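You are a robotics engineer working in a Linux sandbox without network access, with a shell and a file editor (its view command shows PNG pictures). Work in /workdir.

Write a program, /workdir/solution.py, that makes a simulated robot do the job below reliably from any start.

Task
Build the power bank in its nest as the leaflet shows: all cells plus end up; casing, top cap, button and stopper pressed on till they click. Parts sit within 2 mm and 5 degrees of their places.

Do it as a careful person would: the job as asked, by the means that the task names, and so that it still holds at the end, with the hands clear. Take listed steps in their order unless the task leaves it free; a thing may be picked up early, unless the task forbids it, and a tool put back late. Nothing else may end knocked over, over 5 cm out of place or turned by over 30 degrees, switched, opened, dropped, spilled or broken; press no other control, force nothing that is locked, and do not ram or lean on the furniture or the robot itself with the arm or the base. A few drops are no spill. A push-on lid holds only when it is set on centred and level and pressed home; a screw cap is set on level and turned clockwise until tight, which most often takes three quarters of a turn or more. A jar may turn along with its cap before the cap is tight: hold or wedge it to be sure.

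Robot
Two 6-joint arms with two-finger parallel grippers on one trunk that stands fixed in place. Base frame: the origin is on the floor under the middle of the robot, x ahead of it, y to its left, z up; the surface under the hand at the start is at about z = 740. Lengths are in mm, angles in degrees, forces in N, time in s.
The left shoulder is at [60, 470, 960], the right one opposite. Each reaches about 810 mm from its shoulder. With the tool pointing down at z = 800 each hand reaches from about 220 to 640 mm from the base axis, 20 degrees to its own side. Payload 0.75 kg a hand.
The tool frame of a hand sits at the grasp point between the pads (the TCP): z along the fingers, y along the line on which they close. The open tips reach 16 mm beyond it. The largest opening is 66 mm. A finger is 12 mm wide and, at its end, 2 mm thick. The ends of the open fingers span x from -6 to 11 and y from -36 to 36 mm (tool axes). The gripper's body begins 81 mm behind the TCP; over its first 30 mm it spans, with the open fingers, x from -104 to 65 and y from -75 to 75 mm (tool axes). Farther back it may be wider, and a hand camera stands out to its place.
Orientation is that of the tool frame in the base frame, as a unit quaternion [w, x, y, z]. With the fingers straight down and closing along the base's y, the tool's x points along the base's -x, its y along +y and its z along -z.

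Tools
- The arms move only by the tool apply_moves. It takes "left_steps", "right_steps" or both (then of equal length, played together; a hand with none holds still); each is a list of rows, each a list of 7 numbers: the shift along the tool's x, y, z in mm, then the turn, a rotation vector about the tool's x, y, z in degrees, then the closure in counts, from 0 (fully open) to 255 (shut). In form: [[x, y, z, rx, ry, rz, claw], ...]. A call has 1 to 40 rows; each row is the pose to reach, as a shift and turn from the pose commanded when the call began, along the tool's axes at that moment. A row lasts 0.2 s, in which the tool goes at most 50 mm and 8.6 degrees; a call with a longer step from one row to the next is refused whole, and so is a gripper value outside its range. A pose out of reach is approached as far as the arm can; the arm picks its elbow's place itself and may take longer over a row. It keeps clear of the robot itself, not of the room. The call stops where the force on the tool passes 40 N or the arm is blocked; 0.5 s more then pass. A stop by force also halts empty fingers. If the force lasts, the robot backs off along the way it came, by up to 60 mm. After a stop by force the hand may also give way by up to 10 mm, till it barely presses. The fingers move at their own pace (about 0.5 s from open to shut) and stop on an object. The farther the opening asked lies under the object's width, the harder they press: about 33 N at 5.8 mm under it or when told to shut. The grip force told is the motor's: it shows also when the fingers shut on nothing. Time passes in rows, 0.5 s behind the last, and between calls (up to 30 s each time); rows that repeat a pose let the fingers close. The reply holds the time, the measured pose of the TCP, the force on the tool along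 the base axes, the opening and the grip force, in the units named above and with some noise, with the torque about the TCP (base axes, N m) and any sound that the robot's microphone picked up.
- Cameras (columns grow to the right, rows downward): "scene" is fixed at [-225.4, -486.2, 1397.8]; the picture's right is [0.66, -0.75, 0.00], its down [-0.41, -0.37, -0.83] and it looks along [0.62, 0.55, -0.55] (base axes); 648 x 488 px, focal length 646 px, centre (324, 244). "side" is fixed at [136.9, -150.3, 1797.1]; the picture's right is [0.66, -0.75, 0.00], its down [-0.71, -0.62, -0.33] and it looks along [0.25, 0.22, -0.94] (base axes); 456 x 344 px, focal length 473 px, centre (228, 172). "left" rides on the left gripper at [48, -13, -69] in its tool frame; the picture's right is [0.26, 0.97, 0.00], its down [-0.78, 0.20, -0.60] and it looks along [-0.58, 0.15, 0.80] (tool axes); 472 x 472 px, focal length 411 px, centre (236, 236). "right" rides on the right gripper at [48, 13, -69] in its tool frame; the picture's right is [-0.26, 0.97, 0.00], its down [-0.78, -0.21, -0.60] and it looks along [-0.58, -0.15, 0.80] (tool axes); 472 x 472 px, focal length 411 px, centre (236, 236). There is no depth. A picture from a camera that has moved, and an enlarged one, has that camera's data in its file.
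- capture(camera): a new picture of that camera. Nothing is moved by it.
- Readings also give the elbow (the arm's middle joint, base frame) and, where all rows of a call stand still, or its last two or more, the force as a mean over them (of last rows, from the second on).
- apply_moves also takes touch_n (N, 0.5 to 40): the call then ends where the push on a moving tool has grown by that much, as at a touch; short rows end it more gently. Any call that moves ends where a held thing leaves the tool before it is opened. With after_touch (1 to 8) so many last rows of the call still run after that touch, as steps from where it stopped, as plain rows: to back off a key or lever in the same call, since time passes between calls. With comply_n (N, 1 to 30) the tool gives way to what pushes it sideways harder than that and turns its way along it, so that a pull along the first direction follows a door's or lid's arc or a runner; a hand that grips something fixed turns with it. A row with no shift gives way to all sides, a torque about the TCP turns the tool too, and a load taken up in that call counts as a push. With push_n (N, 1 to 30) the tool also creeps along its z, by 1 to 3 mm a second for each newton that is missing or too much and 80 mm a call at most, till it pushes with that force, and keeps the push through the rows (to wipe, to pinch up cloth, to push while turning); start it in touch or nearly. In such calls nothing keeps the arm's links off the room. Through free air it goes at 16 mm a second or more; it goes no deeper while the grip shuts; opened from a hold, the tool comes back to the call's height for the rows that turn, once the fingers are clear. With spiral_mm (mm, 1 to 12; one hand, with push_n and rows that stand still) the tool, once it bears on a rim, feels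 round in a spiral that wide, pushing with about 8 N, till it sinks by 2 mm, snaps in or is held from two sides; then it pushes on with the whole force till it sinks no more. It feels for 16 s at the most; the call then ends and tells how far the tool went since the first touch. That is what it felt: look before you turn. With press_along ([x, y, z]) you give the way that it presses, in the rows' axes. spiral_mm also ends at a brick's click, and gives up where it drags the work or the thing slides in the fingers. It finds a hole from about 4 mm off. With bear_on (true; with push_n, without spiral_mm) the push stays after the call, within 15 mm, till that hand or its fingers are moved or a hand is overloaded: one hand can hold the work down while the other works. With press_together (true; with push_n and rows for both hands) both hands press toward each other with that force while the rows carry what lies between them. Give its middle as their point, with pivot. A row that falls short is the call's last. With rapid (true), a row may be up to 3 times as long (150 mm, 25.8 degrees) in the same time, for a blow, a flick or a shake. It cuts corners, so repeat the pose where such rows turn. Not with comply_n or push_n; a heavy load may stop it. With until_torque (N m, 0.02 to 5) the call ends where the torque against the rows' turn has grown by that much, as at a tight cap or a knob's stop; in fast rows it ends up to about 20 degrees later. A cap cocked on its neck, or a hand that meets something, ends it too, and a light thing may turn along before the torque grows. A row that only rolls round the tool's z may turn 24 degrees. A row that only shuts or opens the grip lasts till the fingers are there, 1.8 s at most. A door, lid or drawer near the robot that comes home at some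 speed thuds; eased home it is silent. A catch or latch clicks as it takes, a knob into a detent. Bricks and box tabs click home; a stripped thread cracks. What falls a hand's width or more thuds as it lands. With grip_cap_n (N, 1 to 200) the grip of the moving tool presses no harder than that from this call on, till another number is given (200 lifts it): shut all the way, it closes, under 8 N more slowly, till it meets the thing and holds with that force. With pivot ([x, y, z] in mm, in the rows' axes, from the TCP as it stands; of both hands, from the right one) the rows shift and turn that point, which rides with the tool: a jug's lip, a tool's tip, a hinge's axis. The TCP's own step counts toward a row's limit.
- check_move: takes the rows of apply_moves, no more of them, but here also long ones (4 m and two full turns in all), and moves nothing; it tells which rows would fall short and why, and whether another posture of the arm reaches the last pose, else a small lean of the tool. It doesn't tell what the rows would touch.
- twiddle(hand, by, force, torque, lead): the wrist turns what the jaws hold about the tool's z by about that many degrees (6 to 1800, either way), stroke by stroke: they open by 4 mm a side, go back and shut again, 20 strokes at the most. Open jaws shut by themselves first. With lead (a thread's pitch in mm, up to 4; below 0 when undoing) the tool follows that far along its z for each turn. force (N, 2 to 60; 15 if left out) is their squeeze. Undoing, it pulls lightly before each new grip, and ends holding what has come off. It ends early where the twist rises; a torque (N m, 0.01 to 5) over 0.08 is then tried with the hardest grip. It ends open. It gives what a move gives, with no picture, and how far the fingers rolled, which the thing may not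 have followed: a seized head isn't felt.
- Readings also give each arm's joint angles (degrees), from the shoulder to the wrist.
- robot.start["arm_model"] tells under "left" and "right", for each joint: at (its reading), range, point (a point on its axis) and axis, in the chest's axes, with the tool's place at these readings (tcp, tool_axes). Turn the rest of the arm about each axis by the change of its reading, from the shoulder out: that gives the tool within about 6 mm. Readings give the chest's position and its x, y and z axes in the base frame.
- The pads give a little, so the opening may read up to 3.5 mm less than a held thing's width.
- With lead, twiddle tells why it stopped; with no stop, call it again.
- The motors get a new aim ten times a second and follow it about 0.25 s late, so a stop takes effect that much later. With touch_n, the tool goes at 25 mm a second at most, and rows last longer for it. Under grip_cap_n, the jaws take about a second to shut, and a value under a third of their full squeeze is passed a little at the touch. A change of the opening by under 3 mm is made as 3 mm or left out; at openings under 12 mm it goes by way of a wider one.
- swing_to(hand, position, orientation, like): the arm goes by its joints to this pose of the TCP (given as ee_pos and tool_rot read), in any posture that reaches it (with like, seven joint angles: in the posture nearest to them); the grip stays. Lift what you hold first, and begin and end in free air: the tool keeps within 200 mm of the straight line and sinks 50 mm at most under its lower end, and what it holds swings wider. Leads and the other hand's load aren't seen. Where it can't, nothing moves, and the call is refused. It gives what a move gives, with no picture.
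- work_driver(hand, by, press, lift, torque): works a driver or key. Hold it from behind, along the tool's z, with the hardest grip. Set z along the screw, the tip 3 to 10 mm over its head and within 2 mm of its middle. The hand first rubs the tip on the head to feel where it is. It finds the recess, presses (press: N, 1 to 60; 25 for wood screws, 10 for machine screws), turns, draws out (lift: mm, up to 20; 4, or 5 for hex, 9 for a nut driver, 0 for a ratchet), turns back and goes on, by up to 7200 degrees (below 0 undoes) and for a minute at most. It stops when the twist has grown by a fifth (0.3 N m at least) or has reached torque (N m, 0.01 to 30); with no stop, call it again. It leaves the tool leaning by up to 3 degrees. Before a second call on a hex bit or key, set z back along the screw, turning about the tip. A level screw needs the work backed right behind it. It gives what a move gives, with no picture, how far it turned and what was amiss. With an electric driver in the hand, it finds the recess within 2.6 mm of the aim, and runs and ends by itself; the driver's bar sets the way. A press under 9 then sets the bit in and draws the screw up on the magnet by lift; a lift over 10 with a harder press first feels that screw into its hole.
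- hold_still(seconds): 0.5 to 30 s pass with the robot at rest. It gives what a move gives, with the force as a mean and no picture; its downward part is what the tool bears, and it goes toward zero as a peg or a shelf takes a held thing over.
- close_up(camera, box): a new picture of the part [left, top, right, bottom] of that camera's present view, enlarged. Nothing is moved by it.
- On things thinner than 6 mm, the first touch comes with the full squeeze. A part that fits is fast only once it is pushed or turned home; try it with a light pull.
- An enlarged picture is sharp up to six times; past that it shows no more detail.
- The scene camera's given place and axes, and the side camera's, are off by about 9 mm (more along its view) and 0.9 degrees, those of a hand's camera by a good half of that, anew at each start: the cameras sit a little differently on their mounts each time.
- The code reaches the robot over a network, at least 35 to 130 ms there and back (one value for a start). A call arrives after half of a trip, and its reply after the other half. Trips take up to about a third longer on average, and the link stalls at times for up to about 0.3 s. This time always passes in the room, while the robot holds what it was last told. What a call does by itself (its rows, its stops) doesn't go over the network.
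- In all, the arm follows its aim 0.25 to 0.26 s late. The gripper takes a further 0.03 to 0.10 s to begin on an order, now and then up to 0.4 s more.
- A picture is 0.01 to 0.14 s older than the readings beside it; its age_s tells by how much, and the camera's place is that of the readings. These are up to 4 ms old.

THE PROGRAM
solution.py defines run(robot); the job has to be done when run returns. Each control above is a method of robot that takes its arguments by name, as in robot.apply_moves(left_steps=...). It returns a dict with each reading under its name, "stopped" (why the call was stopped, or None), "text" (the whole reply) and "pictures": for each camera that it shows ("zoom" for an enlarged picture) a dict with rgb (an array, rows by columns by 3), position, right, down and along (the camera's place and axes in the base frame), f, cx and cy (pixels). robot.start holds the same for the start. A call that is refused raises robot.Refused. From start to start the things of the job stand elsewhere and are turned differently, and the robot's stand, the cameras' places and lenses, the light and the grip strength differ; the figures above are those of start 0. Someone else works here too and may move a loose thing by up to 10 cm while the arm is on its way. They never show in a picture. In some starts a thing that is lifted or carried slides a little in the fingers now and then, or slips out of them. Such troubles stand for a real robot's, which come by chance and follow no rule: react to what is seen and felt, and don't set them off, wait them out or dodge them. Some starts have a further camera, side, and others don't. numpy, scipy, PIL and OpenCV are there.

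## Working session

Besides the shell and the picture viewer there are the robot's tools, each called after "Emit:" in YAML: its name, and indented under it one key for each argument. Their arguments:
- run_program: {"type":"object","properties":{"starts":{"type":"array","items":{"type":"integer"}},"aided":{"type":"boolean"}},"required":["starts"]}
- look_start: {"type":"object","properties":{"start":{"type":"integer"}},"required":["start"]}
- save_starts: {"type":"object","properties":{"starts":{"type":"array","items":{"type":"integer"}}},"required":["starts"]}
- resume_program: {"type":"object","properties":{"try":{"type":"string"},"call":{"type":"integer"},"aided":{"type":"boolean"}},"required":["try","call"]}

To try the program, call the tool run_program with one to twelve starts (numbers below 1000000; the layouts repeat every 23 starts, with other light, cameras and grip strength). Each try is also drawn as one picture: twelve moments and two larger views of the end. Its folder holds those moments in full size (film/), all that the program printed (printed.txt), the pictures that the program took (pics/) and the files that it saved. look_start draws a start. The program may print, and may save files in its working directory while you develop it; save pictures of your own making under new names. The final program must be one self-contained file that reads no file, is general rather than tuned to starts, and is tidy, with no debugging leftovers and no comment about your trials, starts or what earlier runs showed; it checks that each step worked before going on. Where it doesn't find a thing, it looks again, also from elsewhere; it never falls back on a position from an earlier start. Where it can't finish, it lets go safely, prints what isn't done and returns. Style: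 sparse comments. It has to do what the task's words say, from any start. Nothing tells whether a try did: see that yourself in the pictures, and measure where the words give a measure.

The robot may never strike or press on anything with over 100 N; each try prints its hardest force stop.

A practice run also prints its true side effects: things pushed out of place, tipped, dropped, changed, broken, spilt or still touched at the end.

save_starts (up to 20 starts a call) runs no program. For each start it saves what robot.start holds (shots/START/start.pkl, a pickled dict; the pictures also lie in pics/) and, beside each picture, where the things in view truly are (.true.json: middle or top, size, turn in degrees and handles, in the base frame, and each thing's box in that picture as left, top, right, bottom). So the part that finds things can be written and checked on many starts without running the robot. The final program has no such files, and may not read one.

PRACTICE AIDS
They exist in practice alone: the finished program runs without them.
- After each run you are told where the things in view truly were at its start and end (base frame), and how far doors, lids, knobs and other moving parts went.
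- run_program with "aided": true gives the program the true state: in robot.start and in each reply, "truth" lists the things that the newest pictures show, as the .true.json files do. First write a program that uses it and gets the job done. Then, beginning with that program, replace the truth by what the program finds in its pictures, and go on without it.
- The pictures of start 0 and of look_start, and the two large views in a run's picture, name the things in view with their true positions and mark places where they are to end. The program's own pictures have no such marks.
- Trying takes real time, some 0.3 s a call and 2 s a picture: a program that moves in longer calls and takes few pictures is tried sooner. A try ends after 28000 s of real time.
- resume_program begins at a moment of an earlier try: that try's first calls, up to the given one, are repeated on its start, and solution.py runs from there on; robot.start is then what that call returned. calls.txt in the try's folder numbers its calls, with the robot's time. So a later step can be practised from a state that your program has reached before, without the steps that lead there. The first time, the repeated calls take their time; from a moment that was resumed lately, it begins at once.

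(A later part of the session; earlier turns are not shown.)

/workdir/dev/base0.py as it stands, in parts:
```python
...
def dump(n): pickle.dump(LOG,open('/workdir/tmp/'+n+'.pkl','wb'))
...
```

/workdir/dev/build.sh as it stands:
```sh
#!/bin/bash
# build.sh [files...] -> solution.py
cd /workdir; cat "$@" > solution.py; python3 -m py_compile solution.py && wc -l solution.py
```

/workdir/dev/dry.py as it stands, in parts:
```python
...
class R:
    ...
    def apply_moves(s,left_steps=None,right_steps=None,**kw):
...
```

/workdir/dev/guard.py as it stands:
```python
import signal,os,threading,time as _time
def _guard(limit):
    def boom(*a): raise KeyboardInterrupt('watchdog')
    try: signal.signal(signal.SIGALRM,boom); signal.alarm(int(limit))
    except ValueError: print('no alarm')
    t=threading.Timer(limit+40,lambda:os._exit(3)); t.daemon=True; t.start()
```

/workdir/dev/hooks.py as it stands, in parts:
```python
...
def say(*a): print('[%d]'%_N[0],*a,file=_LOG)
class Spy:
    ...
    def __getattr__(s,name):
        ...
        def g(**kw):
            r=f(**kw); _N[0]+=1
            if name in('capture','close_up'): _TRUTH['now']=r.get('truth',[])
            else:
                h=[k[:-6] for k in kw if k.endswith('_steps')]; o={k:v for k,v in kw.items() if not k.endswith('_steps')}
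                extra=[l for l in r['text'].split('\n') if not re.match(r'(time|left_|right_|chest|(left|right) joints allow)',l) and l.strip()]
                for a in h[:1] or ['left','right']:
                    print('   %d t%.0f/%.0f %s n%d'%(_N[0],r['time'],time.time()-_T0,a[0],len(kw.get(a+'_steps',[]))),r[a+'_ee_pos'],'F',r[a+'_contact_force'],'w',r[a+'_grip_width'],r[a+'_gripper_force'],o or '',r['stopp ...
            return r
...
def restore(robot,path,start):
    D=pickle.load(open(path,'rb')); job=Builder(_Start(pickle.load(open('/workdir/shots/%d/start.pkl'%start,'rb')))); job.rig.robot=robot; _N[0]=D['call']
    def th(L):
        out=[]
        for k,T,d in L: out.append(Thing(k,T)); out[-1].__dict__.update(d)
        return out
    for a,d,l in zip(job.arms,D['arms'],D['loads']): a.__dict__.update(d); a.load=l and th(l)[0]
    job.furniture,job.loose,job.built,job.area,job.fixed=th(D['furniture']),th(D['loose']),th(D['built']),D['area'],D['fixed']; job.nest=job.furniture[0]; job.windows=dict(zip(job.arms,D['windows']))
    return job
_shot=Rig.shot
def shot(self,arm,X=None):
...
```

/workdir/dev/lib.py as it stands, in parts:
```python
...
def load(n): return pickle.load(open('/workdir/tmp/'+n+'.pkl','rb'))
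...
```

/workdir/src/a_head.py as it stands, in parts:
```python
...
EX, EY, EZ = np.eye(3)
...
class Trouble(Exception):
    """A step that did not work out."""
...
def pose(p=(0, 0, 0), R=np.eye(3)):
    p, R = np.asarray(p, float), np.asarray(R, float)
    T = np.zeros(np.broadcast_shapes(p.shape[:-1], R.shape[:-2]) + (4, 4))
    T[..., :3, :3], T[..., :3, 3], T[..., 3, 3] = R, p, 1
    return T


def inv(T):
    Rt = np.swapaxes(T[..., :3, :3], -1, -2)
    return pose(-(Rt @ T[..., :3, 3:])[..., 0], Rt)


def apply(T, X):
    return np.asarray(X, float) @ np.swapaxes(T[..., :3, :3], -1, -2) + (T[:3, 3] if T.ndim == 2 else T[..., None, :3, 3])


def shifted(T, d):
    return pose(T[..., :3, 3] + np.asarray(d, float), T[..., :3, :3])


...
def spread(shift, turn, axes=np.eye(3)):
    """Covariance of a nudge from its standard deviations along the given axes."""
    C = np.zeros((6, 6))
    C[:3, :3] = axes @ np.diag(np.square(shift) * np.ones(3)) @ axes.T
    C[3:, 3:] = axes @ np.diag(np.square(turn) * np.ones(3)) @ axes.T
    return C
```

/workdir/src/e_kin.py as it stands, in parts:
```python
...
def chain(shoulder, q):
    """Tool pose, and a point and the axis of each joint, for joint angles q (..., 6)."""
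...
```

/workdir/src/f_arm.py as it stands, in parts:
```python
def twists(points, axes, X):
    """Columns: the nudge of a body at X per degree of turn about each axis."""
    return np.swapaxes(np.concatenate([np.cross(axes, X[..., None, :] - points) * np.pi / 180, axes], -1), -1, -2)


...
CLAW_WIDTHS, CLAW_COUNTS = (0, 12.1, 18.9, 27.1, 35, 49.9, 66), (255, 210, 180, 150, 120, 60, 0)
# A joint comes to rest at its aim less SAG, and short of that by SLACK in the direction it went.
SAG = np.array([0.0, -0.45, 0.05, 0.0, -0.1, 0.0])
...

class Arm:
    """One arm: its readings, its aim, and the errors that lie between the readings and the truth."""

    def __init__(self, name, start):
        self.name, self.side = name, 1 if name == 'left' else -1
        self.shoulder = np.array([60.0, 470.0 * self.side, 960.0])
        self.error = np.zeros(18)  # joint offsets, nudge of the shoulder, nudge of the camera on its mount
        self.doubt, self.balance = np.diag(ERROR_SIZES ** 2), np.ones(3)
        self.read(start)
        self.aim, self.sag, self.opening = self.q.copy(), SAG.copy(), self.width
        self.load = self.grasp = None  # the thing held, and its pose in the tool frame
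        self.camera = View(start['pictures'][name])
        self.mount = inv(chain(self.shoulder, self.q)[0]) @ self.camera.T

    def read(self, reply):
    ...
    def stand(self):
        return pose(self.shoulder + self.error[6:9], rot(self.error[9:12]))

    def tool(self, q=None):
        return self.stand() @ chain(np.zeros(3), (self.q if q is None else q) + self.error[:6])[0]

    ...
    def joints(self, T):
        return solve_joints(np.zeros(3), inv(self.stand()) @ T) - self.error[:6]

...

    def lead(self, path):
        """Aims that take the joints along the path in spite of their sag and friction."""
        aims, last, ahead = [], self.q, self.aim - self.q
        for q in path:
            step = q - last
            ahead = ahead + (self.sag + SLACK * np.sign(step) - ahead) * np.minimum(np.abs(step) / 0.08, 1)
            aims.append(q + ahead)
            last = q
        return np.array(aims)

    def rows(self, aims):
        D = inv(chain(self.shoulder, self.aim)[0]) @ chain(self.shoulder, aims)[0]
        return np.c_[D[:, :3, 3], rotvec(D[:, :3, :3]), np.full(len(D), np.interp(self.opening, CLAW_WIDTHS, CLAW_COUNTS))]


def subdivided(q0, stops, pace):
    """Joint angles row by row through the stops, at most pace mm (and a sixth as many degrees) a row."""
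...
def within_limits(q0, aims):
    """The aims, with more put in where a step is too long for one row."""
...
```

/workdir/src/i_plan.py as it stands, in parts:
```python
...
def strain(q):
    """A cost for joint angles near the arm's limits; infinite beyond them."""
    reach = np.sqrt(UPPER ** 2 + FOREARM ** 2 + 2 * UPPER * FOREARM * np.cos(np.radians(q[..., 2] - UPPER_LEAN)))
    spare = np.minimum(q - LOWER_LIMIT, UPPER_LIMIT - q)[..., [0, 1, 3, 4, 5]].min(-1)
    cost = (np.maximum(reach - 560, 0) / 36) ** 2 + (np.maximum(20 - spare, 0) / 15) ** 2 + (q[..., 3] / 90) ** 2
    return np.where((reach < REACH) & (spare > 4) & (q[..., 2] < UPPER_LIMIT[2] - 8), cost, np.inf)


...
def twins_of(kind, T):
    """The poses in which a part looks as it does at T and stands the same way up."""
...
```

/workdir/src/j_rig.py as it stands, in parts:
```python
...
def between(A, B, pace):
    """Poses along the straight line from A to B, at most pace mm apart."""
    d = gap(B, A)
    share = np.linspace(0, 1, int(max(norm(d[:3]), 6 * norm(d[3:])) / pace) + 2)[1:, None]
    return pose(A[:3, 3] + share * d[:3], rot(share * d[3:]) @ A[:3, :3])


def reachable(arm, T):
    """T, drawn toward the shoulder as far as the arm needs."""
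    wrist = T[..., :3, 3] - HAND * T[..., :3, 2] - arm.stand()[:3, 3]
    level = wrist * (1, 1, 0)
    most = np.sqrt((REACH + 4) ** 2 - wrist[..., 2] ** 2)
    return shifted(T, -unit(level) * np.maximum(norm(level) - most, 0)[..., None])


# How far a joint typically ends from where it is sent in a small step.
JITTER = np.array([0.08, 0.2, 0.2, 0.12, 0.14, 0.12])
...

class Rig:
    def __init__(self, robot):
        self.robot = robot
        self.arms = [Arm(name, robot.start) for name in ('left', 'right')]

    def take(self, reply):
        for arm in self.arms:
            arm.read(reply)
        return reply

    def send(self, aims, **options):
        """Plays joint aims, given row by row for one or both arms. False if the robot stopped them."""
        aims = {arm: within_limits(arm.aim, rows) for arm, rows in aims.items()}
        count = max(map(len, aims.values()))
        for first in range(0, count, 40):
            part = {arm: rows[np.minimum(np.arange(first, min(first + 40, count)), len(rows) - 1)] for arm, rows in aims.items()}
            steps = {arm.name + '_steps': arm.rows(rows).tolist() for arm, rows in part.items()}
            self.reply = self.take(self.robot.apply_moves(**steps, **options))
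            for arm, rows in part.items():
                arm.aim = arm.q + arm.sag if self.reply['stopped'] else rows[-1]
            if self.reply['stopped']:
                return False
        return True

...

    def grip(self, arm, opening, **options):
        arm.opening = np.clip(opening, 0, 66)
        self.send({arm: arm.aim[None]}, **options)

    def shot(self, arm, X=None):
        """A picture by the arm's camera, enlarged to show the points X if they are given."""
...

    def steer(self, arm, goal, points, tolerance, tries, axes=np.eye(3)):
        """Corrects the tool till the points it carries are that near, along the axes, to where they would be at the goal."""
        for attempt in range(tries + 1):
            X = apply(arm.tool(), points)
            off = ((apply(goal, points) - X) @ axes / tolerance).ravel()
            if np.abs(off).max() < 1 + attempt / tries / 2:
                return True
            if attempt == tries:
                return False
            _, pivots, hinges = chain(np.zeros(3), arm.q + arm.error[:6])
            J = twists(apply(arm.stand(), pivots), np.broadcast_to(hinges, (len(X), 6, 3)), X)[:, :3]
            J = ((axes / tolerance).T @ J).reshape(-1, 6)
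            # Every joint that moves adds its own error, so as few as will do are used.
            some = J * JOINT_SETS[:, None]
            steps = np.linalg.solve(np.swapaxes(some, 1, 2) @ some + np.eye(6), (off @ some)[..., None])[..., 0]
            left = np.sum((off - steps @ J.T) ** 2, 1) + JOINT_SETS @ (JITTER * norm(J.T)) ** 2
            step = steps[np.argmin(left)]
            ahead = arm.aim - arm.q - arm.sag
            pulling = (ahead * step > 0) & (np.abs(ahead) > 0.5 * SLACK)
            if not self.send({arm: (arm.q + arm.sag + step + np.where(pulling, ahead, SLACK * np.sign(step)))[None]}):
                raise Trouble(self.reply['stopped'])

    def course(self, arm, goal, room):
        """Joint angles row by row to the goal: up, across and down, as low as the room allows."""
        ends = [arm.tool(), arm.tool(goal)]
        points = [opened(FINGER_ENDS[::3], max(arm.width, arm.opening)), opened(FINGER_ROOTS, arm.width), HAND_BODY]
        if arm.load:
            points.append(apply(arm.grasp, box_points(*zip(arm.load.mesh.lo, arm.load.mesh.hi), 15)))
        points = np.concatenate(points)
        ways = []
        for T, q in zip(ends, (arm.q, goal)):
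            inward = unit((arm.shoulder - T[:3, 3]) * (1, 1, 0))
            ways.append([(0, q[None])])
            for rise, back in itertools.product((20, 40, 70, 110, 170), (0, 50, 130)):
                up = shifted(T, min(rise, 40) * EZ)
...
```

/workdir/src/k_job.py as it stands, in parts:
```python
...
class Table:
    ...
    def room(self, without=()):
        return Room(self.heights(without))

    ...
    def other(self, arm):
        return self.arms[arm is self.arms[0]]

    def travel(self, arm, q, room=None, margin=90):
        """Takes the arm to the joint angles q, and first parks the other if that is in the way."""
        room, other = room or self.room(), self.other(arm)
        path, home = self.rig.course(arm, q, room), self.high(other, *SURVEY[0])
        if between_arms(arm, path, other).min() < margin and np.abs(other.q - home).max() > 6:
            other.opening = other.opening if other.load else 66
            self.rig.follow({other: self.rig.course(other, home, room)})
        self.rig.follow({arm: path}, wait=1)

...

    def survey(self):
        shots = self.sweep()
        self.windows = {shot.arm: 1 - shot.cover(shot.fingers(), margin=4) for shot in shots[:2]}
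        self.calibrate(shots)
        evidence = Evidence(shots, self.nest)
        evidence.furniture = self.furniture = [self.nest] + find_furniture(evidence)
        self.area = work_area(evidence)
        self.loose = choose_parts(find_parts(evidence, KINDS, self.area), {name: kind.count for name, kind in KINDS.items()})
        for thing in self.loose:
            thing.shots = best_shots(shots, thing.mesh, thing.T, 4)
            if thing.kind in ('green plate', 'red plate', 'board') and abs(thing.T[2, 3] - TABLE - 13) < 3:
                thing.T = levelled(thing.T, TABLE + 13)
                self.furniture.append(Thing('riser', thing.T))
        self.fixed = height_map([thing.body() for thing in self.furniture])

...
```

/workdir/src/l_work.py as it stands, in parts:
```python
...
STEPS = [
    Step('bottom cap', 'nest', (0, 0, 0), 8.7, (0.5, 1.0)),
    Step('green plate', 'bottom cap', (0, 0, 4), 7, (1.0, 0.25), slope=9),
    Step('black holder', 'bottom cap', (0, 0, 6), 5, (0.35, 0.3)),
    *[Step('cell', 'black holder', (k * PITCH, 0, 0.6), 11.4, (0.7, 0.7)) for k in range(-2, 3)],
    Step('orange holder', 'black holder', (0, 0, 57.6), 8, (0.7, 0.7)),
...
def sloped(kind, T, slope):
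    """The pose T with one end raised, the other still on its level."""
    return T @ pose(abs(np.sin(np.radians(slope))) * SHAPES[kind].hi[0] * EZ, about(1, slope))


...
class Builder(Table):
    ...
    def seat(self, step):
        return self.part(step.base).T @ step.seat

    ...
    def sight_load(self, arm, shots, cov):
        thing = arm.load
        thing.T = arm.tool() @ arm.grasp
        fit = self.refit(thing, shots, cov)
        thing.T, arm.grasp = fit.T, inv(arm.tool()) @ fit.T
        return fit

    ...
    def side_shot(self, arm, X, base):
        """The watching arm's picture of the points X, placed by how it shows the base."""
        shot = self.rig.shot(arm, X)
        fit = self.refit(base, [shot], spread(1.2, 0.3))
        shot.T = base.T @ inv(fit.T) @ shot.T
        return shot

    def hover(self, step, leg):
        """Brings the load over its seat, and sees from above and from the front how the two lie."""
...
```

```bash
cd /workdir && python3 - <<'E'
import re
p='src/f_arm.py'; s=open(p).read()
a=s.index('# A joint comes to rest at its aim'); b=s.index('class Arm:')
s=s[:a]+'''# A joint rests off its aim by its sag, and by its slack in the direction it went; both grow with the hand's lever (m).
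SAG, SAG_BY_LEVER = np.array([(0, 0.1, -0.25, 0, -0.11, 0), (0, -3.2, 0, -3.6, -3.2, 0)])
SLACK, SLACK_BY_LEVER = np.array([(0.16, 0.55, 0.38, 0.17, 0.2, 0.21), (0, 1.3, 0, 0, 0, 0)])
STIFFNESS = np.radians([172, 255, 227, 58, 110, 12]) * 1000  # N mm a degree
SHOULDER = np.eye(6)[1]


'''+s[b:]
s=s.replace("self.aim, self.sag, self.opening = self.q.copy(), SAG.copy(), self.width\n","self.aim, self.aim_known, self.opening = self.q.copy(), False, self.width\n        self.sag, self.slack = SAG.copy(), SLACK.copy()\n")
a=s.index('    def lead(self, path):'); b=s.index('    def rows(self, aims):')
s=s[:a]+'''    def motion(self, q, points):
        """How points that the tool carries move per degree of each joint: (points, 3, 6)."""
        _, pivots, hinges = chain(np.zeros(3), q + self.error[:6])
        X = apply(self.tool(q), points)
        return twists(apply(self.stand(), pivots), np.broadcast_to(hinges, (len(X), 6, 3)), X)[:, :3]

    def lead(self, q, way):
        """The aim that takes each joint to q going that way (-1 or 1), or lets it rest there (0)."""
        T, points, axes = chain(np.zeros(3), q)
        lever = -np.degrees(twists(points, axes, (points[..., 3, :] + T[..., :3, 3]) / 2)[..., 2, :]) / 1000
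        return q + self.sag + SAG_BY_LEVER * lever + way * (self.slack + SLACK_BY_LEVER * lever)

    def learn(self, way):
        miss = 0.06 * np.clip(self.aim - self.lead(self.q, way), -0.5, 0.5)
        self.sag, self.slack = self.sag + miss * np.abs(way), self.slack + miss * way

'''+s[b:]
open(p,'w').write(s)

p='src/j_rig.py'; s=open(p).read()
a=s.index('# How far a joint typically'); b=s.index('class Rig:')
s=s[:a]+'''def ways_along(q0, path):
    """The way each joint goes in each row of a path; one that hardly moves rests, one that pauses keeps its way."""
    steps = np.diff(np.r_[[q0], path], axis=0)
    ways = np.sign(steps) * (np.abs(steps) > 0.004) * (np.abs(steps).sum(0) > 0.07)
    for k in range(1, len(ways)):
        ways[k] = np.where(ways[k], ways[k], ways[k - 1])
    return ways


# How far a move typically misses: as a whole, and joint by joint.
TOOL_JITTER, JOINT_JITTER = spread(0.52, 0.13), np.diag([0.03, 0.1, 0.08, 0.04, 0.05, 0.04]) ** 2
JOINT_SETS = np.array(list(itertools.product((0, 1), repeat=6))[1:])


'''+s[b:]
a=s.index('    def send(self'); b=s.index('    def grip(self')
s=s[:a]+'''    def anchor(self, arm):
        """Rows count from the commanded pose, which is unknown at first and after a stop; a swing sets it."""
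        aim = arm.lead(arm.q, 0)
        T = chain(arm.shoulder, aim)[0]
        try:
            self.take(self.robot.swing_to(hand=arm.name, position=T[:3, 3].tolist(),
                                          orientation=np.roll(Rotation.from_matrix(T[:3, :3]).as_quat(), 1).tolist()))
            arm.aim, arm.aim_known = aim, True
        except self.robot.Refused:
            pass

    def send(self, aims, **options):
        """Plays joint aims, given row by row for one or both arms."""
        if not all(np.isfinite(rows).all() for rows in aims.values()):
            raise Trouble('out of reach')
        aims = {arm: within_limits(arm.aim, rows) for arm, rows in aims.items()}
        count = max(map(len, aims.values()))
        for first in range(0, count, 40):
            part = {arm: rows[np.minimum(np.arange(first, min(first + 40, count)), len(rows) - 1)] for arm, rows in aims.items()}
            steps = {arm.name + '_steps': arm.rows(rows).tolist() for arm, rows in part.items()}
            self.reply = self.take(self.robot.apply_moves(**steps, **options))
            for arm, rows in part.items():
                arm.aim = arm.q if self.reply['stopped'] else rows[-1]
                arm.aim_known &= not self.reply['stopped']
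            if self.reply['stopped']:
                raise Trouble('the arm was stopped: %s' % self.reply['stopped'])

    def follow(self, paths, wait=0, free=True):
        """Takes the arms along joint paths, after taking up their slack; in free air this also teaches how large that is."""
        if not all(np.isfinite(path).all() for path in paths.values()):
            raise Trouble('out of reach')
        aims, sure = {}, {}
        for arm, path in paths.items():
            ways = ways_along(arm.q, path)
            sure[arm] = ways[-1] * (np.abs(path[-1] - np.r_[[arm.q], path][max(len(path) - 2, 0)]) > 0.4)
            aims[arm] = np.r_[[arm.lead(arm.q, 0.8 * ways[0])], arm.lead(path, ways)[[*range(len(path)), *[-1] * wait]]]
        self.send(aims)
        for arm in paths:
            if free and arm.aim_known:
                arm.learn(sure[arm])

    def line(self, arm, T, pace=12, wait=0, free=True):
        self.follow({arm: arm.joints(reachable(arm, between(arm.tool(), T, pace)))}, wait, free)

'''+s[b:]
s=s.replace("self.send({arm: arm.aim[None]}, **options)","self.send({arm: arm.lead(arm.q, 0)[None]}, **options)")
a=s.index('    def steer(self'); b=s.index('    def course(self')
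s=s[:a]+'''    def steer(self, arm, goal, points, tolerance, tries, axes=np.eye(3)):
        """Corrects the tool till the points it carries are that near, along the axes, to where they would be at the goal."""
        extra = np.zeros(6)
        for attempt in range(tries + 1):
            off = ((apply(goal, points) - apply(arm.tool(), points)) @ axes / tolerance).ravel()
            if np.abs(off).max() < 1 + attempt / tries / 2:
                return True
            if attempt == tries:
                return False
            J = ((axes / tolerance).T @ arm.motion(arm.q, points)).reshape(-1, 6)
            T, pivots, hinges = chain(np.zeros(3), arm.q)
            inverse = np.linalg.pinv(twists(pivots, hinges, T[:3, 3]))
            # Every joint that moves adds its jitter, so only those are used that are worth it.
            some = J * JOINT_SETS[:, None]
            steps = np.linalg.solve(np.swapaxes(some, 1, 2) @ some + np.eye(6), (off @ some)[..., None])[..., 0]
            jitter = np.sum(some @ (inverse @ TOOL_JITTER @ inverse.T + JOINT_JITTER) * some, (1, 2))
            step, before = steps[np.argmin(np.sum((off - steps @ J.T) ** 2, 1) + jitter)], arm.q
            way = np.sign(step)
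            extra *= extra * way > 0
            self.send({arm: (arm.lead(arm.q + step, way) + extra)[None]})
            extra = (extra + 0.08 * way) * ((arm.q - before) * way < 0.3 * np.abs(step))

    def dip(self, arm, point, depth):
        """Lowers a point that the tool carries by the shoulder alone, which the other joints' jitter does not disturb."""
        turn = -depth / arm.motion(arm.q, point[None])[0, 2, 1]
        self.follow({arm: arm.q + np.linspace(0, turn, int(depth / 2.5) + 2)[1:, None] * SHOULDER}, free=False)

    def bear(self, arm, T, point, force):
        """Aims past the tool pose T by just so much that a point on the tool pushes straight down with that force."""
        q = arm.joints(T)
        aim = arm.lead(q, 0.5 * SHOULDER * (force > 0)) - np.degrees(arm.motion(q, point[None])[0, 2]) * force / STIFFNESS
        self.send({arm: np.linspace(arm.aim, aim, 4)[[1, 2, 3, 3]]})

'''+s[b:]
open(p,'w').write(s)
p='src/k_job.py'; s=open(p).read()
s=s.replace('''        room, other = room or self.room(), self.other(arm)
''','''        room, other = room or self.room(), self.other(arm)
''').replace('''    def survey(self):
        shots''','''    def survey(self):
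        for arm in self.arms:
            self.rig.anchor(arm)
        shots''')
open(p,'w').write(s)
p='dev/hooks.py'; s=open(p).read()
s=s.replace("a.__dict__.update(d); a.load","a.__dict__.update({k:v for k,v in d.items() if 'aim_known' in d or k!='sag'}); a.load")
s=s.replace("""    return job
_shot""","""    job.rig.take(robot.start)
    for a in job.arms:
        if not a.aim_known: job.rig.anchor(a)
    return job
_shot""").replace("if not k.endswith('_steps')}","if not k.endswith('_steps') and name!='swing_to'}")
open(p,'w').write(s)
E
cat > dev/xlib.py <<'E'
SENDS=[]
_send=Rig.send
def send(self,aims,**o):
    b={a:(a.q.copy(),a.aim.copy()) for a in aims}; _send(self,aims,**o)
    for a in aims: SENDS.append((_N[0],a.name,*b[a],np.array(aims[a]),a.q.copy(),a.force.copy(),a.load and a.load.kind,a.sag.copy(),a.slack.copy()))
    if len(SENDS)%20==0: pickle.dump(SENDS,open('sends.pkl','wb'))
Rig.send=send
class FakeLeg: pass
def fakeleg(job,arm,step,release=None):
    L=FakeLeg(); L.arm=arm; c=[sloped(arm.load.kind,T,s) for T in twins_of(arm.load.kind,job.seat(step)) for s in {step.slope,-step.slope}]
    L.end=min(c,key=lambda T:float(strain(arm.joints(T@inv(arm.grasp))))+20*((T@inv(arm.grasp))[:3,1]@job.nest.T[:3,0])**2); L.release=release or arm.width+14; L.last=True
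    return L
def aim_dip(job,arm,gate,points,play,tries=10,height=2.5):
    """gate: tool pose at which the points enter"""
    q=arm.joints(gate); v=arm.motion(q,points).mean(0)[:,1]; ax=job.nest.T[:3,:3].copy(); ax[2,:2]-=(v@ax[:,:2])/v[2]
    return job.rig.steer(arm,arm.tool(q+SHOULDER*height/v[2]),points,(*play,1.1),tries,ax)
E
cat > dev/x14.py <<'E'
def run(robot):
    _guard(900); robot=Spy(robot); job=restore(robot,'/workdir/runs/023_start3/h3_0.pkl',3); rig=job.rig
    arm=job.arms[0]; step=STEPS[4]; leg=fakeleg(job,arm,step); end=job.hover(step,leg); base=job.part(step.base); W=job.other(arm); ax=job.nest.T[:3,:3]
    rel=inv(base.T)@end
    def off(): return ax.T@((arm.tool()@arm.grasp)[:3,3]-(base.T@rel)[:3,3])
    def at(x,y,h,R=np.eye(3)): E=base.T@rel; return pose(E[:3,3]+ax@(x,y,h),R@E[:3,:3])@inv(arm.grasp)
    def look(): job.sight_load(arm,[rig.shot(arm),job.side_shot(W,job.X,base)],spread(1,1.5))
    for n,(x,y) in enumerate([(0,0),(0,0),(0,0),(.8,0),(-.8,0),(0,.8),(0,-.8),(1.4,0),(-1.4,0),(0,1.4),(0,-1.4),(2,0),(-2,0),(0,2),(0,-2),(0,0)]):
            pt=arm.grasp[:3,3]
            rig.line(arm,at(x,y,15),5)
            if n%2==1: look()
            c=_N[0]; ok=aim_dip(job,arm,at(x,y,11.4),pt[None],(.35,.35)); o=[off()]; c=_N[0]-c
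            rig.dip(arm,pt,o[0][2]-7.5); o.append(off()); F=arm.force
            if o[-1][2]>9.3: rig.bear(arm,arm.tool(),pt,6); o.append(off())
            say('TRIAL',x,y,ok,c,*o,F)
            rig.line(arm,shifted(arm.tool(),(14-off()[2])*EZ),3)
    pickle.dump(SENDS,open('sends.pkl','wb'))
E
dev/build.sh src/*.py dev/guard.py dev/hooks.py dev/xlib.py dev/x14.py
```

```text
1908 solution.py
```

Emit:
resume_program:
  try: "023_start3"
  call: 167
  aided: true

```text
start 3: the program ran to its end; ended at 410 s after 185 calls; force stops 0; side effects: pb cell0 is still touched; picture: runs/027_start3/film.png
truly, at the start (base frame, mm): bottom cap middle [336.0, 118.0, 745.0], turned 103.0 degrees; green contact plate middle [393.0, 302.0, 754.0], turned -89.0 degrees; black cell holder middle [470.0, 335.0, 752.0], turned 95.0 degrees; round cell middle [332.0, 24.0, 772.0], turned -109.0 degrees; round cell middle [566.0, -83.0, 778.0], turned -88.0 degrees; round cell middle [647.0, -192.0, 772.0], turned -102.0 degrees; round cell middle [562.0, -264.0, 772.0], turned -143.0 degrees; round cell middle [497.0, -283.0, 772.0], turned -74.0 degrees; orange cell holder middle [415.0, 54.0, 748.0], turned -72.0 degrees; red contact plate middle [503.0, -125.0, 754.0], turned -88.0 degrees; control board middle [447.0, -128.0, 758.0], turned -88.0 degrees; outer casing middle [323.0, 277.0, 760.0], turned 105.0 degrees; top cap middle [387.0, -30.0, 751.0], turned -180.0 degrees; power button middle [448.0, -216.0, 752.0], turned -30.0 degrees; dust stopper middle [313.0, -289.0, 746.0], turned 78.0 degrees; cell mat middle [445.0, -128.0, 750.0], turned -88.0 degrees
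truly, at the end (base frame, mm): bottom cap middle [490.0, 75.0, 755.0], turned -90.0 degrees; green contact plate middle [490.0, 75.0, 755.0], turned -90.0 degrees; black cell holder middle [490.0, 75.0, 761.0], turned -90.0 degrees; round cell middle [490.0, 94.0, 804.0], turned -108.0 degrees; round cell middle [566.0, -83.0, 778.0], turned -88.0 degrees; round cell middle [647.0, -192.0, 772.0], turned -102.0 degrees; round cell middle [562.0, -264.0, 772.0], turned -143.0 degrees; round cell middle [497.0, -283.0, 772.0], turned -74.0 degrees; orange cell holder middle [415.0, 54.0, 748.0], turned -72.0 degrees; red contact plate middle [503.0, -125.0, 754.0], turned -88.0 degrees; control board middle [447.0, -128.0, 758.0], turned -88.0 degrees; outer casing middle [323.0, 277.0, 760.0], turned 105.0 degrees; top cap middle [387.0, -30.0, 751.0], turned -180.0 degrees; leaflet middle [719.0, 75.0, 873.0], turned -90.0 degrees; narrow parts mat middle [454.0, 303.0, 746.0], turned -89.0 degrees; cell mat middle [445.0, -128.0, 750.0], turned -88.0 degrees
```

```bash
cd /workdir; head -8 runs/027_start3/log.txt | cut -c1-150;  grep -E "TRIAL|fit#.*(cell|hold)" runs/027_start3/log.txt | cut -c1-220
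```

```text
   168 t242/3 l n0 [332.9, 28.2, 829.3] F [1.0, -1.9, 0.2] w 16.7 32.8   
   168 t242/3 r n0 [256.3, -423.6, 990.4] F [3.1, 0.8, -0.1] w 66.1 0.1   
   169 t243/4 l n0 [332.9, 28.2, 829.3] F [2.2, -2.2, 0.2] w 16.7 33.2   
   169 t243/4 r n0 [256.5, -423.6, 990.3] F [2.8, 1.1, 0.3] w 66.1 0.1   
   170 t246/7 l n11 [524.4, 96.9, 849.8] F [2.4, -1.8, 2.5] w 16.7 33.3   
[171] fit#1 cell s0.64 n307 moved [ 0.39 -0.52 -0.02 -0.43  0.43 -0.  ] [522.3  88.5 822. ] yaw -0.7 tilt 0.7 TRUE [525.0, 94.0, 822.0] yaw -110 tilt 
[171] fit#2 black holder s0.60 n250 moved [ 0.31  0.26 -0.01 -0.06  0.08  0.42] [486.8  69.2 762.3] yaw -90.4 tilt 0.3 TRUE [490.0, 75.0, 762.0] yaw -
   172 t248/11 l n5 [489.4, 99.3, 845.0] F [8.9, -6.9, -1.9] w 16.7 32.9   
[171] fit#1 cell s0.64 n307 moved [ 0.39 -0.52 -0.02 -0.43  0.43 -0.  ] [522.3  88.5 822. ] yaw -0.7 tilt 0.7 TRUE [525.0, 94.0, 822.0] yaw -110 tilt 0 z[790.0, 855.0]
[171] fit#2 black holder s0.60 n250 moved [ 0.31  0.26 -0.01 -0.06  0.08  0.42] [486.8  69.2 762.3] yaw -90.4 tilt 0.3 TRUE [490.0, 75.0, 762.0] yaw -90 tilt 0 z[756.0, 768.0]
[176] fit#3 black holder s0.66 n392 moved [ 0.67 -0.23 -0.12 -0.14 -0.12  0.02] [487.4  69.  762.1] yaw -90.4 tilt 0.5 TRUE [490.0, 75.0, 762.0] yaw -90 tilt 0 z[756.0, 768.0]
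[176] fit#4 cell s0.63 n378 moved [ 0.53  0.22 -0.01  0.23 -0.5   0.  ] [485.4  90.6 802.9] yaw -0.5 tilt 0.6 TRUE [488.0, 96.0, 803.0] yaw -110 tilt 0 z[771.0, 836.0]
[187] TRIAL 0 0 True 9 [ 0.71  0.58 12.95] [-0.2  -0.83  7.86] [-1.3  0.6  0.6]
[191] fit#5 black holder s0.65 n395 moved [ 0.31  0.05 -0.73 -0.09 -0.07 -0.01] [487.1  69.2 761.5] yaw -90.4 tilt 0.4 TRUE [489.0, 75.0, 762.0] yaw -90 tilt 0 z[756.0, 768.0]
[191] fit#6 cell s0.59 n377 moved [ 0.13 -0.42  0.28 -0.28 -0.11 -0.  ] [486.6  89.5 803.4] yaw -0.3 tilt 0.6 TRUE [489.0, 95.0, 804.0] yaw -110 tilt 0 z[771.0, 836.0]
[197] TRIAL 0 0 True 5 [ 0.37  0.88 13.66] [-0.22  1.16  8.32] [-1.9  1.6  1.2]
[210] TRIAL 0 0 False 10 [ 0.39 -0.27 13.  ] [ 0.19 -0.54  8.98] [-1.   1.3  1.5]
[214] fit#7 black holder s0.67 n398 moved [ 0.43 -0.06 -0.6  -0.06 -0.04 -0.05] [487.2  69.1 761.7] yaw -90.5 tilt 0.4 TRUE [489.0, 75.0, 762.0] yaw -90 tilt 0 z[756.0, 768.0]
[214] fit#8 cell s0.56 n393 moved [ 0.36 -0.06  0.04 -0.05 -0.36  0.  ] [486.9  87.7 806.7] yaw -0.5 tilt 0.6 TRUE [489.0, 93.0, 807.0] yaw -110 tilt 0 z[774.0, 840.0]
[223] TRIAL 0.8 0 True 7 [ 1.55  0.11 13.15] [ 2.56  0.44 10.17] [2.77 0.89 9.39] [ 2.8 -1.4  2.9]
[233] TRIAL -0.8 0 True 6 [-0.57  0.01 12.96] [-0.54 -0.38  9.75] [-1.18 -1.17  6.95] [ 1.4 -2.   1.4]
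[237] fit#9 black holder s0.64 n400 moved [ 0.47  0.73 -0.38 -0.08 -0.1  -0.04] [487.2  69.9 761.9] yaw -90.5 tilt 0.4 TRUE [489.0, 76.0, 762.0] yaw -90 tilt 0 z[756.0, 768.0]
[237] fit#10 cell s0.56 n377 moved [-0.56 -0.66  0.11 -0.56  0.5  -0.01] [487.9  89.5 804.7] yaw -0.5 tilt 0.9 TRUE [490.0, 95.0, 805.0] yaw -110 tilt 0 z[772.0, 837.0]
[243] TRIAL 0 0.8 True 5 [ 0.71  0.95 13.02] [-0.51 -0.66  7.15] [-4.4  3.1  0.6]
[250] TRIAL 0 -0.8 True 4 [ 0.84  0.16 13.81] [-0.06 -1.48  6.93] [-5.2  4.4  0.7]
[254] fit#11 black holder s0.59 n398 moved [-0.01  0.41 -0.26 -0.09 -1.05  0.01] [486.7  69.6 762. ] yaw -90.4 tilt 1.3 TRUE [489.0, 75.0, 762.0] yaw -90 tilt 2 z[755.0, 768.0]
[254] fit#12 cell s0.55 n382 moved [ 1.34  0.5  -0.12  0.39 -1.24  0.01] [486.3  87.5 802.5] yaw -0.3 tilt 1.3 TRUE [488.0, 93.0, 803.0] yaw -110 tilt 1 z[770.0, 835.0]
[258] TRIAL 1.4 0 True 2 [ 1.8   0.63 13.03] [ 2.43  0.5  10.37] [2.83 0.45 9.78] [ 1.7 -2.5  3.4]
[272] TRIAL -1.4 0 False 10 [-1.46 -0.76 12.16] [-0.94 -0.74  9.59] [-0.72 -0.59  8.18] [-3.8  3.6  1.2]
[276] fit#13 black holder s0.66 n396 moved [ 0.94  0.49 -0.48 -0.09 -0.09 -0.02] [487.7  69.7 761.8] yaw -90.5 tilt 0.4 TRUE [490.0, 75.0, 762.0] yaw -90 tilt 0 z[756.0, 768.0]
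[276] fit#14 cell s0.62 n377 moved [-1.47 -0.24 -0.21 -0.31  1.26 -0.01] [487.2  89.4 803.4] yaw -0.5 tilt 1.1 TRUE [490.0, 95.0, 804.0] yaw -110 tilt 1 z[771.0, 836.0]
[288] TRIAL 0 1.4 False 10 [-1.02  0.05 11.95] [-1.02 -0.21  9.39] [-0.95 -0.76  6.92] [ 1.  -0.4  1.2]
[293] TRIAL 0 -1.4 True 2 [ 0.98 -0.61 14.36] [ 0.6  -1.42  8.65] [-3.2  3.6  2.3]
[297] fit#15 black holder s0.64 n393 moved [ 0.3   0.32 -0.56 -0.09 -0.04 -0.03] [487.1  69.5 761.7] yaw -90.5 tilt 0.4 TRUE [489.0, 75.0, 762.0] yaw -90 tilt 0 z[756.0, 768.0]
[297] fit#16 cell s0.58 n394 moved [ 0.4   0.07  0.23  0.14 -0.34  0.  ] [487.1  89.1 804.3] yaw -0.1 tilt 0.8 TRUE [490.0, 95.0, 804.0] yaw -109 tilt 1 z[772.0, 837.0]
[309] TRIAL 2 0 False 10 [ 1.98 -0.28 13.04] [ 2.06 -1.06 10.35] [ 2.28 -1.09  9.87] [-5.5  4.8  4. ]
[315] TRIAL -2 0 True 3 [-1.18  0.85 14.09] [-1.35  0.23  9.21] [ 1.9 -1.5  2.2]
[319] fit#17 black holder s0.68 n396 moved [ 0.42  0.77 -0.76 -0.11 -0.05  0.03] [487.2  70.  761.5] yaw -90.4 tilt 0.4 TRUE [490.0, 76.0, 761.0] yaw -90 tilt 0 z[755.0, 767.0]
[319] fit#18 cell s0.55 n381 moved [ 0.53 -0.4   0.02 -0.37 -0.48 -0.  ] [490.   89.6 804.7] yaw -0.3 tilt 1.2 TRUE [492.0, 96.0, 805.0] yaw -110 tilt 1 z[772.0, 838.0]
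[325] TRIAL 0 2 True 5 [ 0.3   2.1  12.84] [-0.67  0.46  7.51] [-4.4  3.5  0.4]
[339] TRIAL 0 -2 True 10 [ 1.03 -1.21 14.28] [ 1.32 -1.84 10.57] [-0.07 -3.68  8.74] [-3.6  2.3  2.9]
[343] fit#19 black holder s0.67 n390 moved [ 0.44  0.55 -0.43 -0.09 -0.07 -0.01] [487.2  69.7 761.8] yaw -90.4 tilt 0.4 TRUE [490.0, 75.0, 762.0] yaw -90 tilt 0 z[756.0, 768.0]
[343] fit#20 cell s0.61 n390 moved [-0.23  0.28 -0.24  0.17  0.18 -0.  ] [485.9  89.  803.2] yaw -0.4 tilt 0.3 TRUE [488.0, 95.0, 804.0] yaw -110 tilt 1 z[771.0, 836.0]
[351] TRIAL 0 0 True 7 [ 0.09  0.75 13.63] [0.59 0.6  8.55] [ 2.5 -2.3  2.3]
```

```bash
cd /workdir/dev; cat > t40.py <<'E'
from lib import *
S=[d for d in pickle.load(open(glob.glob('/workdir/runs/%s*/sends.pkl'%sys.argv[1])[0],'rb')) if d[1]=='left']
A=Arm('left',pickle.load(open('/workdir/shots/3/start.pkl','rb')))
R=[[] for i in range(6)]
for d in S:
    A.sag,A.slack=d[8],d[9]; q0,q,a=d[2],d[5],d[4][-1]; mid=A.lead(q0,0); sl=A.lead(q0,1)-mid; u=a-mid; want=np.sign(u)*np.maximum(abs(u)-sl,0)
    if len(d[4])>1 and abs(u[[0,2,3,4,5]]).max()<.03: print('dip',want[1].round(2),q-q0)
    if len(d[4])==1:
        for i in range(6): R[i].append((want[i],(q-q0)[i]))
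print(A.sag,A.slack)
for i in range(6):
    r=np.array(R[i]); z=abs(r[:,0])<.005; print(i,'rest n',z.sum(),'moved>.05: %.2f'%(abs(r[z,1])>.05).mean(),'sd %.2f'%r[z,1].std(),end=' | ')
    for lo,hi in((.005,.08),(.08,.2),(.2,.4),(.4,3)):
        for s in(1,-1):
            m=(r[:,0]*s>lo)&(r[:,0]*s<=hi); 
            if m.sum(): print('%+.2f>%+.2f~%.2f(%d)'%(r[m,0].mean(),r[m,1].mean(),(r[m,1]-r[m,0]).std(),m.sum()),end=' ')
    print()
E
timeout 100 python3 t40.py 027
```

```text
dip 0.55 [-0.01  0.23  0.57 -0.05 -0.58 -0.02]
dip 0.62 [ 0.01  0.57 -0.05  0.1  -0.33 -0.03]
dip 0.55 [-0.    0.39  0.04 -0.01 -0.28 -0.03]
dip 0.57 [-0.04  0.33 -0.03 -0.07 -0.41  0.  ]
dip 0.55 [-0.01  0.17  0.31 -0.06 -0.48  0.02]
dip 0.55 [ 0.    0.37  0.44 -0.04 -0.43  0.02]
dip 0.63 [-0.02  0.75 -0.11 -0.03 -0.01 -0.03]
dip 0.55 [ 0.    0.2   0.17 -0.17 -0.44  0.03]
dip 0.47 [ 0.    0.29 -0.04 -0.11 -0.24 -0.01]
dip 0.45 [-0.02  0.14  0.23 -0.   -0.38 -0.09]
dip 0.69 [ 0.01  0.5   0.16 -0.1  -0.4  -0.01]
dip 0.56 [ 0.02  0.18  0.2  -0.21 -0.28  0.1 ]
dip 0.66 [-0.    0.42  0.15 -0.07 -0.39 -0.01]
dip 0.53 [ 0.01  0.38  0.32 -0.1  -0.29 -0.01]
dip 0.68 [-0.01  0.3   0.17 -0.14 -0.38 -0.07]
dip 0.61 [-0.03  0.51  0.03 -0.07 -0.46 -0.06]
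[-0.    0.07 -0.38 -0.02 -0.01 -0.01] [0.18 0.58 0.52 0.17 0.32 0.23]
0 rest n 96 moved>.05: 0.01 sd 0.02 | -0.14>-0.08~0.11(3) +0.30>+0.13~0.05(4) -0.29>-0.28~0.10(2) 
1 rest n 36 moved>.05: 0.14 sd 0.04 | +0.03>+0.02~0.05(10) -0.05>-0.10~0.11(8) +0.14>+0.10~0.13(12) -0.13>-0.11~0.12(18) +0.26>+0.15~0.20(8) -0.26>-0.29~0.12(10) -0.48>-0.52~0.11(3) 
2 rest n 35 moved>.05: 0.51 sd 0.12 | +0.04>+0.38~0.31(8) -0.04>-0.01~0.06(8) +0.13>+0.35~0.25(16) -0.15>-0.19~0.26(11) +0.29>+0.59~0.31(11) -0.28>-0.17~0.30(11) +0.52>+0.70~0.26(3) -0.45>-0.23~0.13(2) 
3 rest n 77 moved>.05: 0.39 sd 0.07 | +0.19>+0.22~0.18(3) -0.17>-0.27~0.04(7) +0.27>+0.29~0.17(8) -0.27>-0.30~0.18(7) +0.58>+0.52~0.04(2) -0.62>-0.62~0.00(1) 
4 rest n 35 moved>.05: 0.86 sd 0.19 | +0.05>-0.04~0.11(3) -0.05>-0.33~0.24(4) +0.15>+0.18~0.15(13) -0.15>-0.36~0.31(11) +0.26>+0.00~0.14(10) -0.27>-0.58~0.21(13) +0.52>+0.30~0.31(10) -0.49>-1.01~0.21(6) 
5 rest n 22 moved>.05: 0.41 sd 0.10 | +0.03>+0.06~0.14(15) -0.04>-0.20~0.18(23) +0.13>+0.24~0.19(14) -0.13>-0.27~0.13(18) +0.27>+0.37~0.16(5) -0.27>-0.38~0.09(8) 
```

```bash
cd /workdir/dev; cat > t39.py <<'E'
from lib import *
S=pickle.load(open('/workdir/runs/026_start3/sends.pkl','rb'))
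D=[d for d in S if len(d[4])<=8]
q0=np.array([d[2] for d in D]); a=np.array([d[4][-1] for d in D]); q=np.array([d[5] for d in D]); da=a-np.array([d[4][-2] for d in D]); e=a-q
T,p,ax=chain(np.zeros(3),q); G=-twists(p,ax,(p[:,3]+T[:,:3,3])/2)[:,2]*180/np.pi/1000; H=-np.cross(ax,T[:,None,:3,0])[...,2]; H2=-np.cross(ax,T[:,None,:3,1])[...,2]
for i in range(1,6):
    m=np.abs(q-q0)[:,i]>.15; s=np.sign(da[:,i]); g=G[:,i]; A=np.c_[s*0+1,s,g,g*s,H[:,i],H2[:,i]]; x=np.linalg.lstsq(A[m],e[m,i],rcond=1e-3)[0]
    print(i,x,(e[:,i]-A@x)[m].std().round(2))
S=[d for d in pickle.load(open('/workdir/runs/027_start3/sends.pkl','rb'))]
for nm in('left','right'):
 for d in [d for d in S if d[1]==nm][:26]: print(nm[0],d[0],len(d[4]),'dq',d[5]-d[2],'e',d[4][-1]-d[5],d[5][[4,5]].round(0))
E
timeout 100 python3 t39.py
```

```text
1 [ 0.11  0.48 -3.22  1.5   0.06  0.01] 0.18
2 [-0.49  0.51  0.77 -0.5  -0.09 -0.01] 0.25
3 [ 0.    0.16 -4.46 -0.09  0.04  0.  ] 0.12
4 [-0.08  0.18 -3.41 -0.24  0.07  0.02] 0.21
5 [-0.01  0.2   0.   -0.    0.27 -0.01] 0.17
l 170 11 dq [ 20.18  17.67 -37.67  -1.99  21.02  20.39] e [ 0.06 -1.    1.23 -0.03 -1.04  0.33] [  79. -126.]
l 172 5 dq [-2.22 -8.39 17.02  0.61 -8.87 -1.91] e [-0.37 -2.99  0.13  0.22 -0.5  -0.25] [  70. -127.]
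l 173 3 dq [-0.17  0.72  0.99  0.03 -1.86  0.21] e [-0.22 -0.52 -0.22 -0.03  0.    0.12] [  68. -127.]
l 177 2 dq [ 0.11  0.12 -0.42 -0.31  0.57  0.2 ] e [ 0.29 -0.24 -1.14 -0.44  0.17  0.3 ] [  68. -127.]
l 178 1 dq [-0.01  0.17 -0.31 -0.01 -1.07  0.01] e [-0.   -0.47 -0.57 -0.02  0.21 -0.23] [  67. -127.]
l 179 1 dq [ 0.03 -0.02  0.3   0.02  0.28 -0.42] e [-0.04 -3.11  0.31 -0.06  0.02  0.1 ] [  67. -127.]
l 180 1 dq [-0.01 -0.01 -0.01  0.08  0.02 -0.39] e [-0.   -1.72 -0.27 -0.11 -0.17 -0.05] [  67. -128.]
l 181 1 dq [ 0.02 -0.01 -0.   -0.04 -0.02  0.01] e [-0.03 -1.71 -0.28  0.01 -0.12 -0.4 ] [  67. -128.]
l 182 1 dq [-0.02 -0.02  0.01  0.12  0.01 -0.4 ] e [ 0.01 -1.7  -0.29 -0.15 -0.15 -0.12] [  67. -128.]
l 183 1 dq [-0.    0.    0.01  0.   -0.21 -0.18] e [-0.37 -1.73 -0.29  0.43  0.06 -0.2 ] [  67. -128.]
l 184 1 dq [-0.04 -0.   -0.    0.11 -0.    0.34] e [ 0.02 -0.38 -0.94 -0.14  0.62 -0.07] [  67. -128.]
l 185 1 dq [ 0.02  0.01  0.43 -0.32  0.03 -0.04] e [-0.03 -3.06 -0.17 -0.08  0.3   0.05] [  67. -128.]
l 186 1 dq [-0.02 -0.36  0.42  0.07 -0.65 -0.29] e [ 0.01 -2.97 -0.19 -0.1   0.05  0.04] [  67. -128.]
l 187 4 dq [-0.01  0.23  0.57 -0.05 -0.58 -0.02] e [-0.   -0.16 -0.85  0.02  0.44  0.02] [  66. -128.]
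l 188 4 dq [ 0.02 -0.24 -0.39  0.02  1.01 -0.01] e [-0.03 -3.19 -0.62 -0.01 -0.15 -0.29] [  67. -128.]
l 189 3 dq [ 0.19  0.5  -1.31 -0.4   1.03  1.4 ] e [ 0.12 -0.48 -0.92 -0.07  0.3   0.27] [  68. -127.]
l 192 1 dq [ 0.03 -0.01  0.08  0.08 -0.52 -0.02] e [-0.05 -3.02  0.24 -0.12 -0.21 -0.23] [  68. -127.]
l 193 1 dq [-0.   -0.   -0.01 -0.01 -0.11  0.  ] e [-0.01 -0.45 -0.78 -0.03  0.51  0.25] [  67. -127.]
l 194 1 dq [ 0.01  0.01  0.02 -0.01  0.49  0.43] e [-0.02 -2.99  0.13 -0.02  0.03 -0.1 ] [  68. -127.]
l 195 1 dq [-0.   -0.02 -0.01  0.01  0.09  0.43] e [-0.01 -1.7  -0.29 -0.04 -0.23  0.08] [  68. -126.]
l 196 1 dq [-0.01  0.06 -0.06  0.01 -0.17  0.46] e [-0.   -0.4  -0.92 -0.04  0.31 -0.2 ] [  68. -126.]
l 197 4 dq [ 0.01  0.57 -0.05  0.1  -0.33 -0.03] e [-0.03 -0.43 -0.24 -0.14  0.19  0.04] [  67. -126.]
l 198 3 dq [ 0.01 -0.25 -0.31 -0.    0.78  0.05] e [-0.03 -3.15 -0.71  0.    0.04 -0.35] [  68. -126.]
l 199 3 dq [-0.14 -0.09 -0.3   0.2   0.55 -1.39] e [-0.18 -3.06 -0.68  0.09 -0.03 -0.24] [  69. -127.]
l 200 1 dq [-0.03  0.06 -0.09  0.23 -0.43  0.09] e [ 0.02 -0.34 -0.88 -0.26 -0.02  0.18] [  68. -127.]
l 201 1 dq [-0.45  0.03  0.01  0.63 -0.08 -0.19] e [-0.09 -1.77 -0.3   0.17 -0.07 -0.3 ] [  68. -127.]
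r 174 19 dq [ 56.3   64.48 -49.89 -19.03 -39.77  76.14] e [ 0.17  0.18 -1.58  0.01  0.23  0.2 ] [35. 89.]
```

```bash
cd /workdir && cat > dev/x15.py <<'E'
def run(robot):
    _guard(600); robot=Spy(robot); job=Builder(robot); rig=job.rig
    for a in job.arms: rig.anchor(a)
    Q={job.arms[0]:np.array([-42,33,70,0,67,-127.]),job.arms[1]:np.array([45,35,65,20,55,30.])}
    for a in Q: say(a.tool(Q[a])[:3,3]); Q[a]=a.joints(shifted(a.tool(Q[a]),(-30,a.side*70,930-a.tool(Q[a])[2,3])))
    rig.follow({a:subdivided(a.q,[Q[a]],42) for a in Q},wait=1)
    base={a:a.lead(a.q,0) for a in Q}
    def go(tag,d,n,hold=0):
        q={a:a.q for a in Q}; rig.send({a:np.linspace(a.aim,base[a]+d,n+1)[list(range(1,n+1))+[n]*hold] for a in Q})
        say('T',tag,n,*[(a.q-base[a]) for a in Q])
    for k in range(4): go('still',np.zeros(6),3)
    for n in (1,3,8,20):
        for k in range(5): go('sh%+d'%(-1)**k,SHOULDER*1.0*(-1)**k,n)
    go('mid',np.zeros(6),8)
    for n in (1,4,12):
        for k in range(4): go('wa%+d'%(-1)**k,np.eye(6)[0]*1.0*(-1)**k,n)
    for n in (1,4,12):
        for k in range(4): go('wr%+d'%(-1)**k,np.eye(6)[4]*1.0*(-1)**k,n)
    for n in (1,4,12):
        for k in range(4): go('el%+d'%(-1)**k,np.eye(6)[2]*1.0*(-1)**k,n)
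    pickle.dump(SENDS,open('sends.pkl','wb'))
E
dev/build.sh src/*.py dev/guard.py dev/hooks.py dev/xlib.py dev/x15.py
```

```text
1912 solution.py
```

Emit:
run_program:
  starts: [3]
  aided: true

```text
start 3: the program ran to its end; ended at 119 s after 64 calls; force stops 0; side effects: none; picture: runs/028_start3/film.png
truly, at the start (base frame, mm): bottom cap middle [336.0, 118.0, 745.0], turned 103.0 degrees; green contact plate middle [393.0, 302.0, 754.0], turned -89.0 degrees; black cell holder middle [470.0, 335.0, 752.0], turned 95.0 degrees; round cell middle [332.0, 24.0, 772.0], turned -109.0 degrees; round cell middle [566.0, -83.0, 778.0], turned -88.0 degrees; round cell middle [647.0, -192.0, 772.0], turned -102.0 degrees; round cell middle [562.0, -264.0, 772.0], turned -143.0 degrees; round cell middle [497.0, -283.0, 772.0], turned -74.0 degrees; orange cell holder middle [415.0, 54.0, 748.0], turned -72.0 degrees; red contact plate middle [503.0, -125.0, 754.0], turned -88.0 degrees; control board middle [447.0, -128.0, 758.0], turned -88.0 degrees; outer casing middle [323.0, 277.0, 760.0], turned 105.0 degrees; top cap middle [387.0, -30.0, 751.0], turned -180.0 degrees; power button middle [448.0, -216.0, 752.0], turned -30.0 degrees; dust stopper middle [313.0, -289.0, 746.0], turned 78.0 degrees; cell mat middle [445.0, -128.0, 750.0], turned -88.0 degrees
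truly, at the end (base frame, mm): bottom cap middle [336.0, 118.0, 745.0], turned 103.0 degrees; green contact plate middle [393.0, 302.0, 754.0], turned -89.0 degrees; black cell holder middle [470.0, 335.0, 752.0], turned 95.0 degrees; round cell middle [332.0, 24.0, 772.0], turned -109.0 degrees; round cell middle [566.0, -83.0, 778.0], turned -88.0 degrees; round cell middle [647.0, -192.0, 772.0], turned -102.0 degrees; round cell middle [562.0, -264.0, 772.0], turned -143.0 degrees; round cell middle [497.0, -283.0, 772.0], turned -74.0 degrees; orange cell holder middle [415.0, 54.0, 748.0], turned -72.0 degrees; red contact plate middle [503.0, -125.0, 754.0], turned -88.0 degrees; control board middle [447.0, -128.0, 758.0], turned -88.0 degrees; outer casing middle [323.0, 277.0, 760.0], turned 105.0 degrees; top cap middle [387.0, -30.0, 751.0], turned -180.0 degrees; power button middle [448.0, -216.0, 752.0], turned -30.0 degrees; dust stopper middle [313.0, -289.0, 746.0], turned 78.0 degrees; cell mat middle [445.0, -128.0, 750.0], turned -88.0 degrees
```

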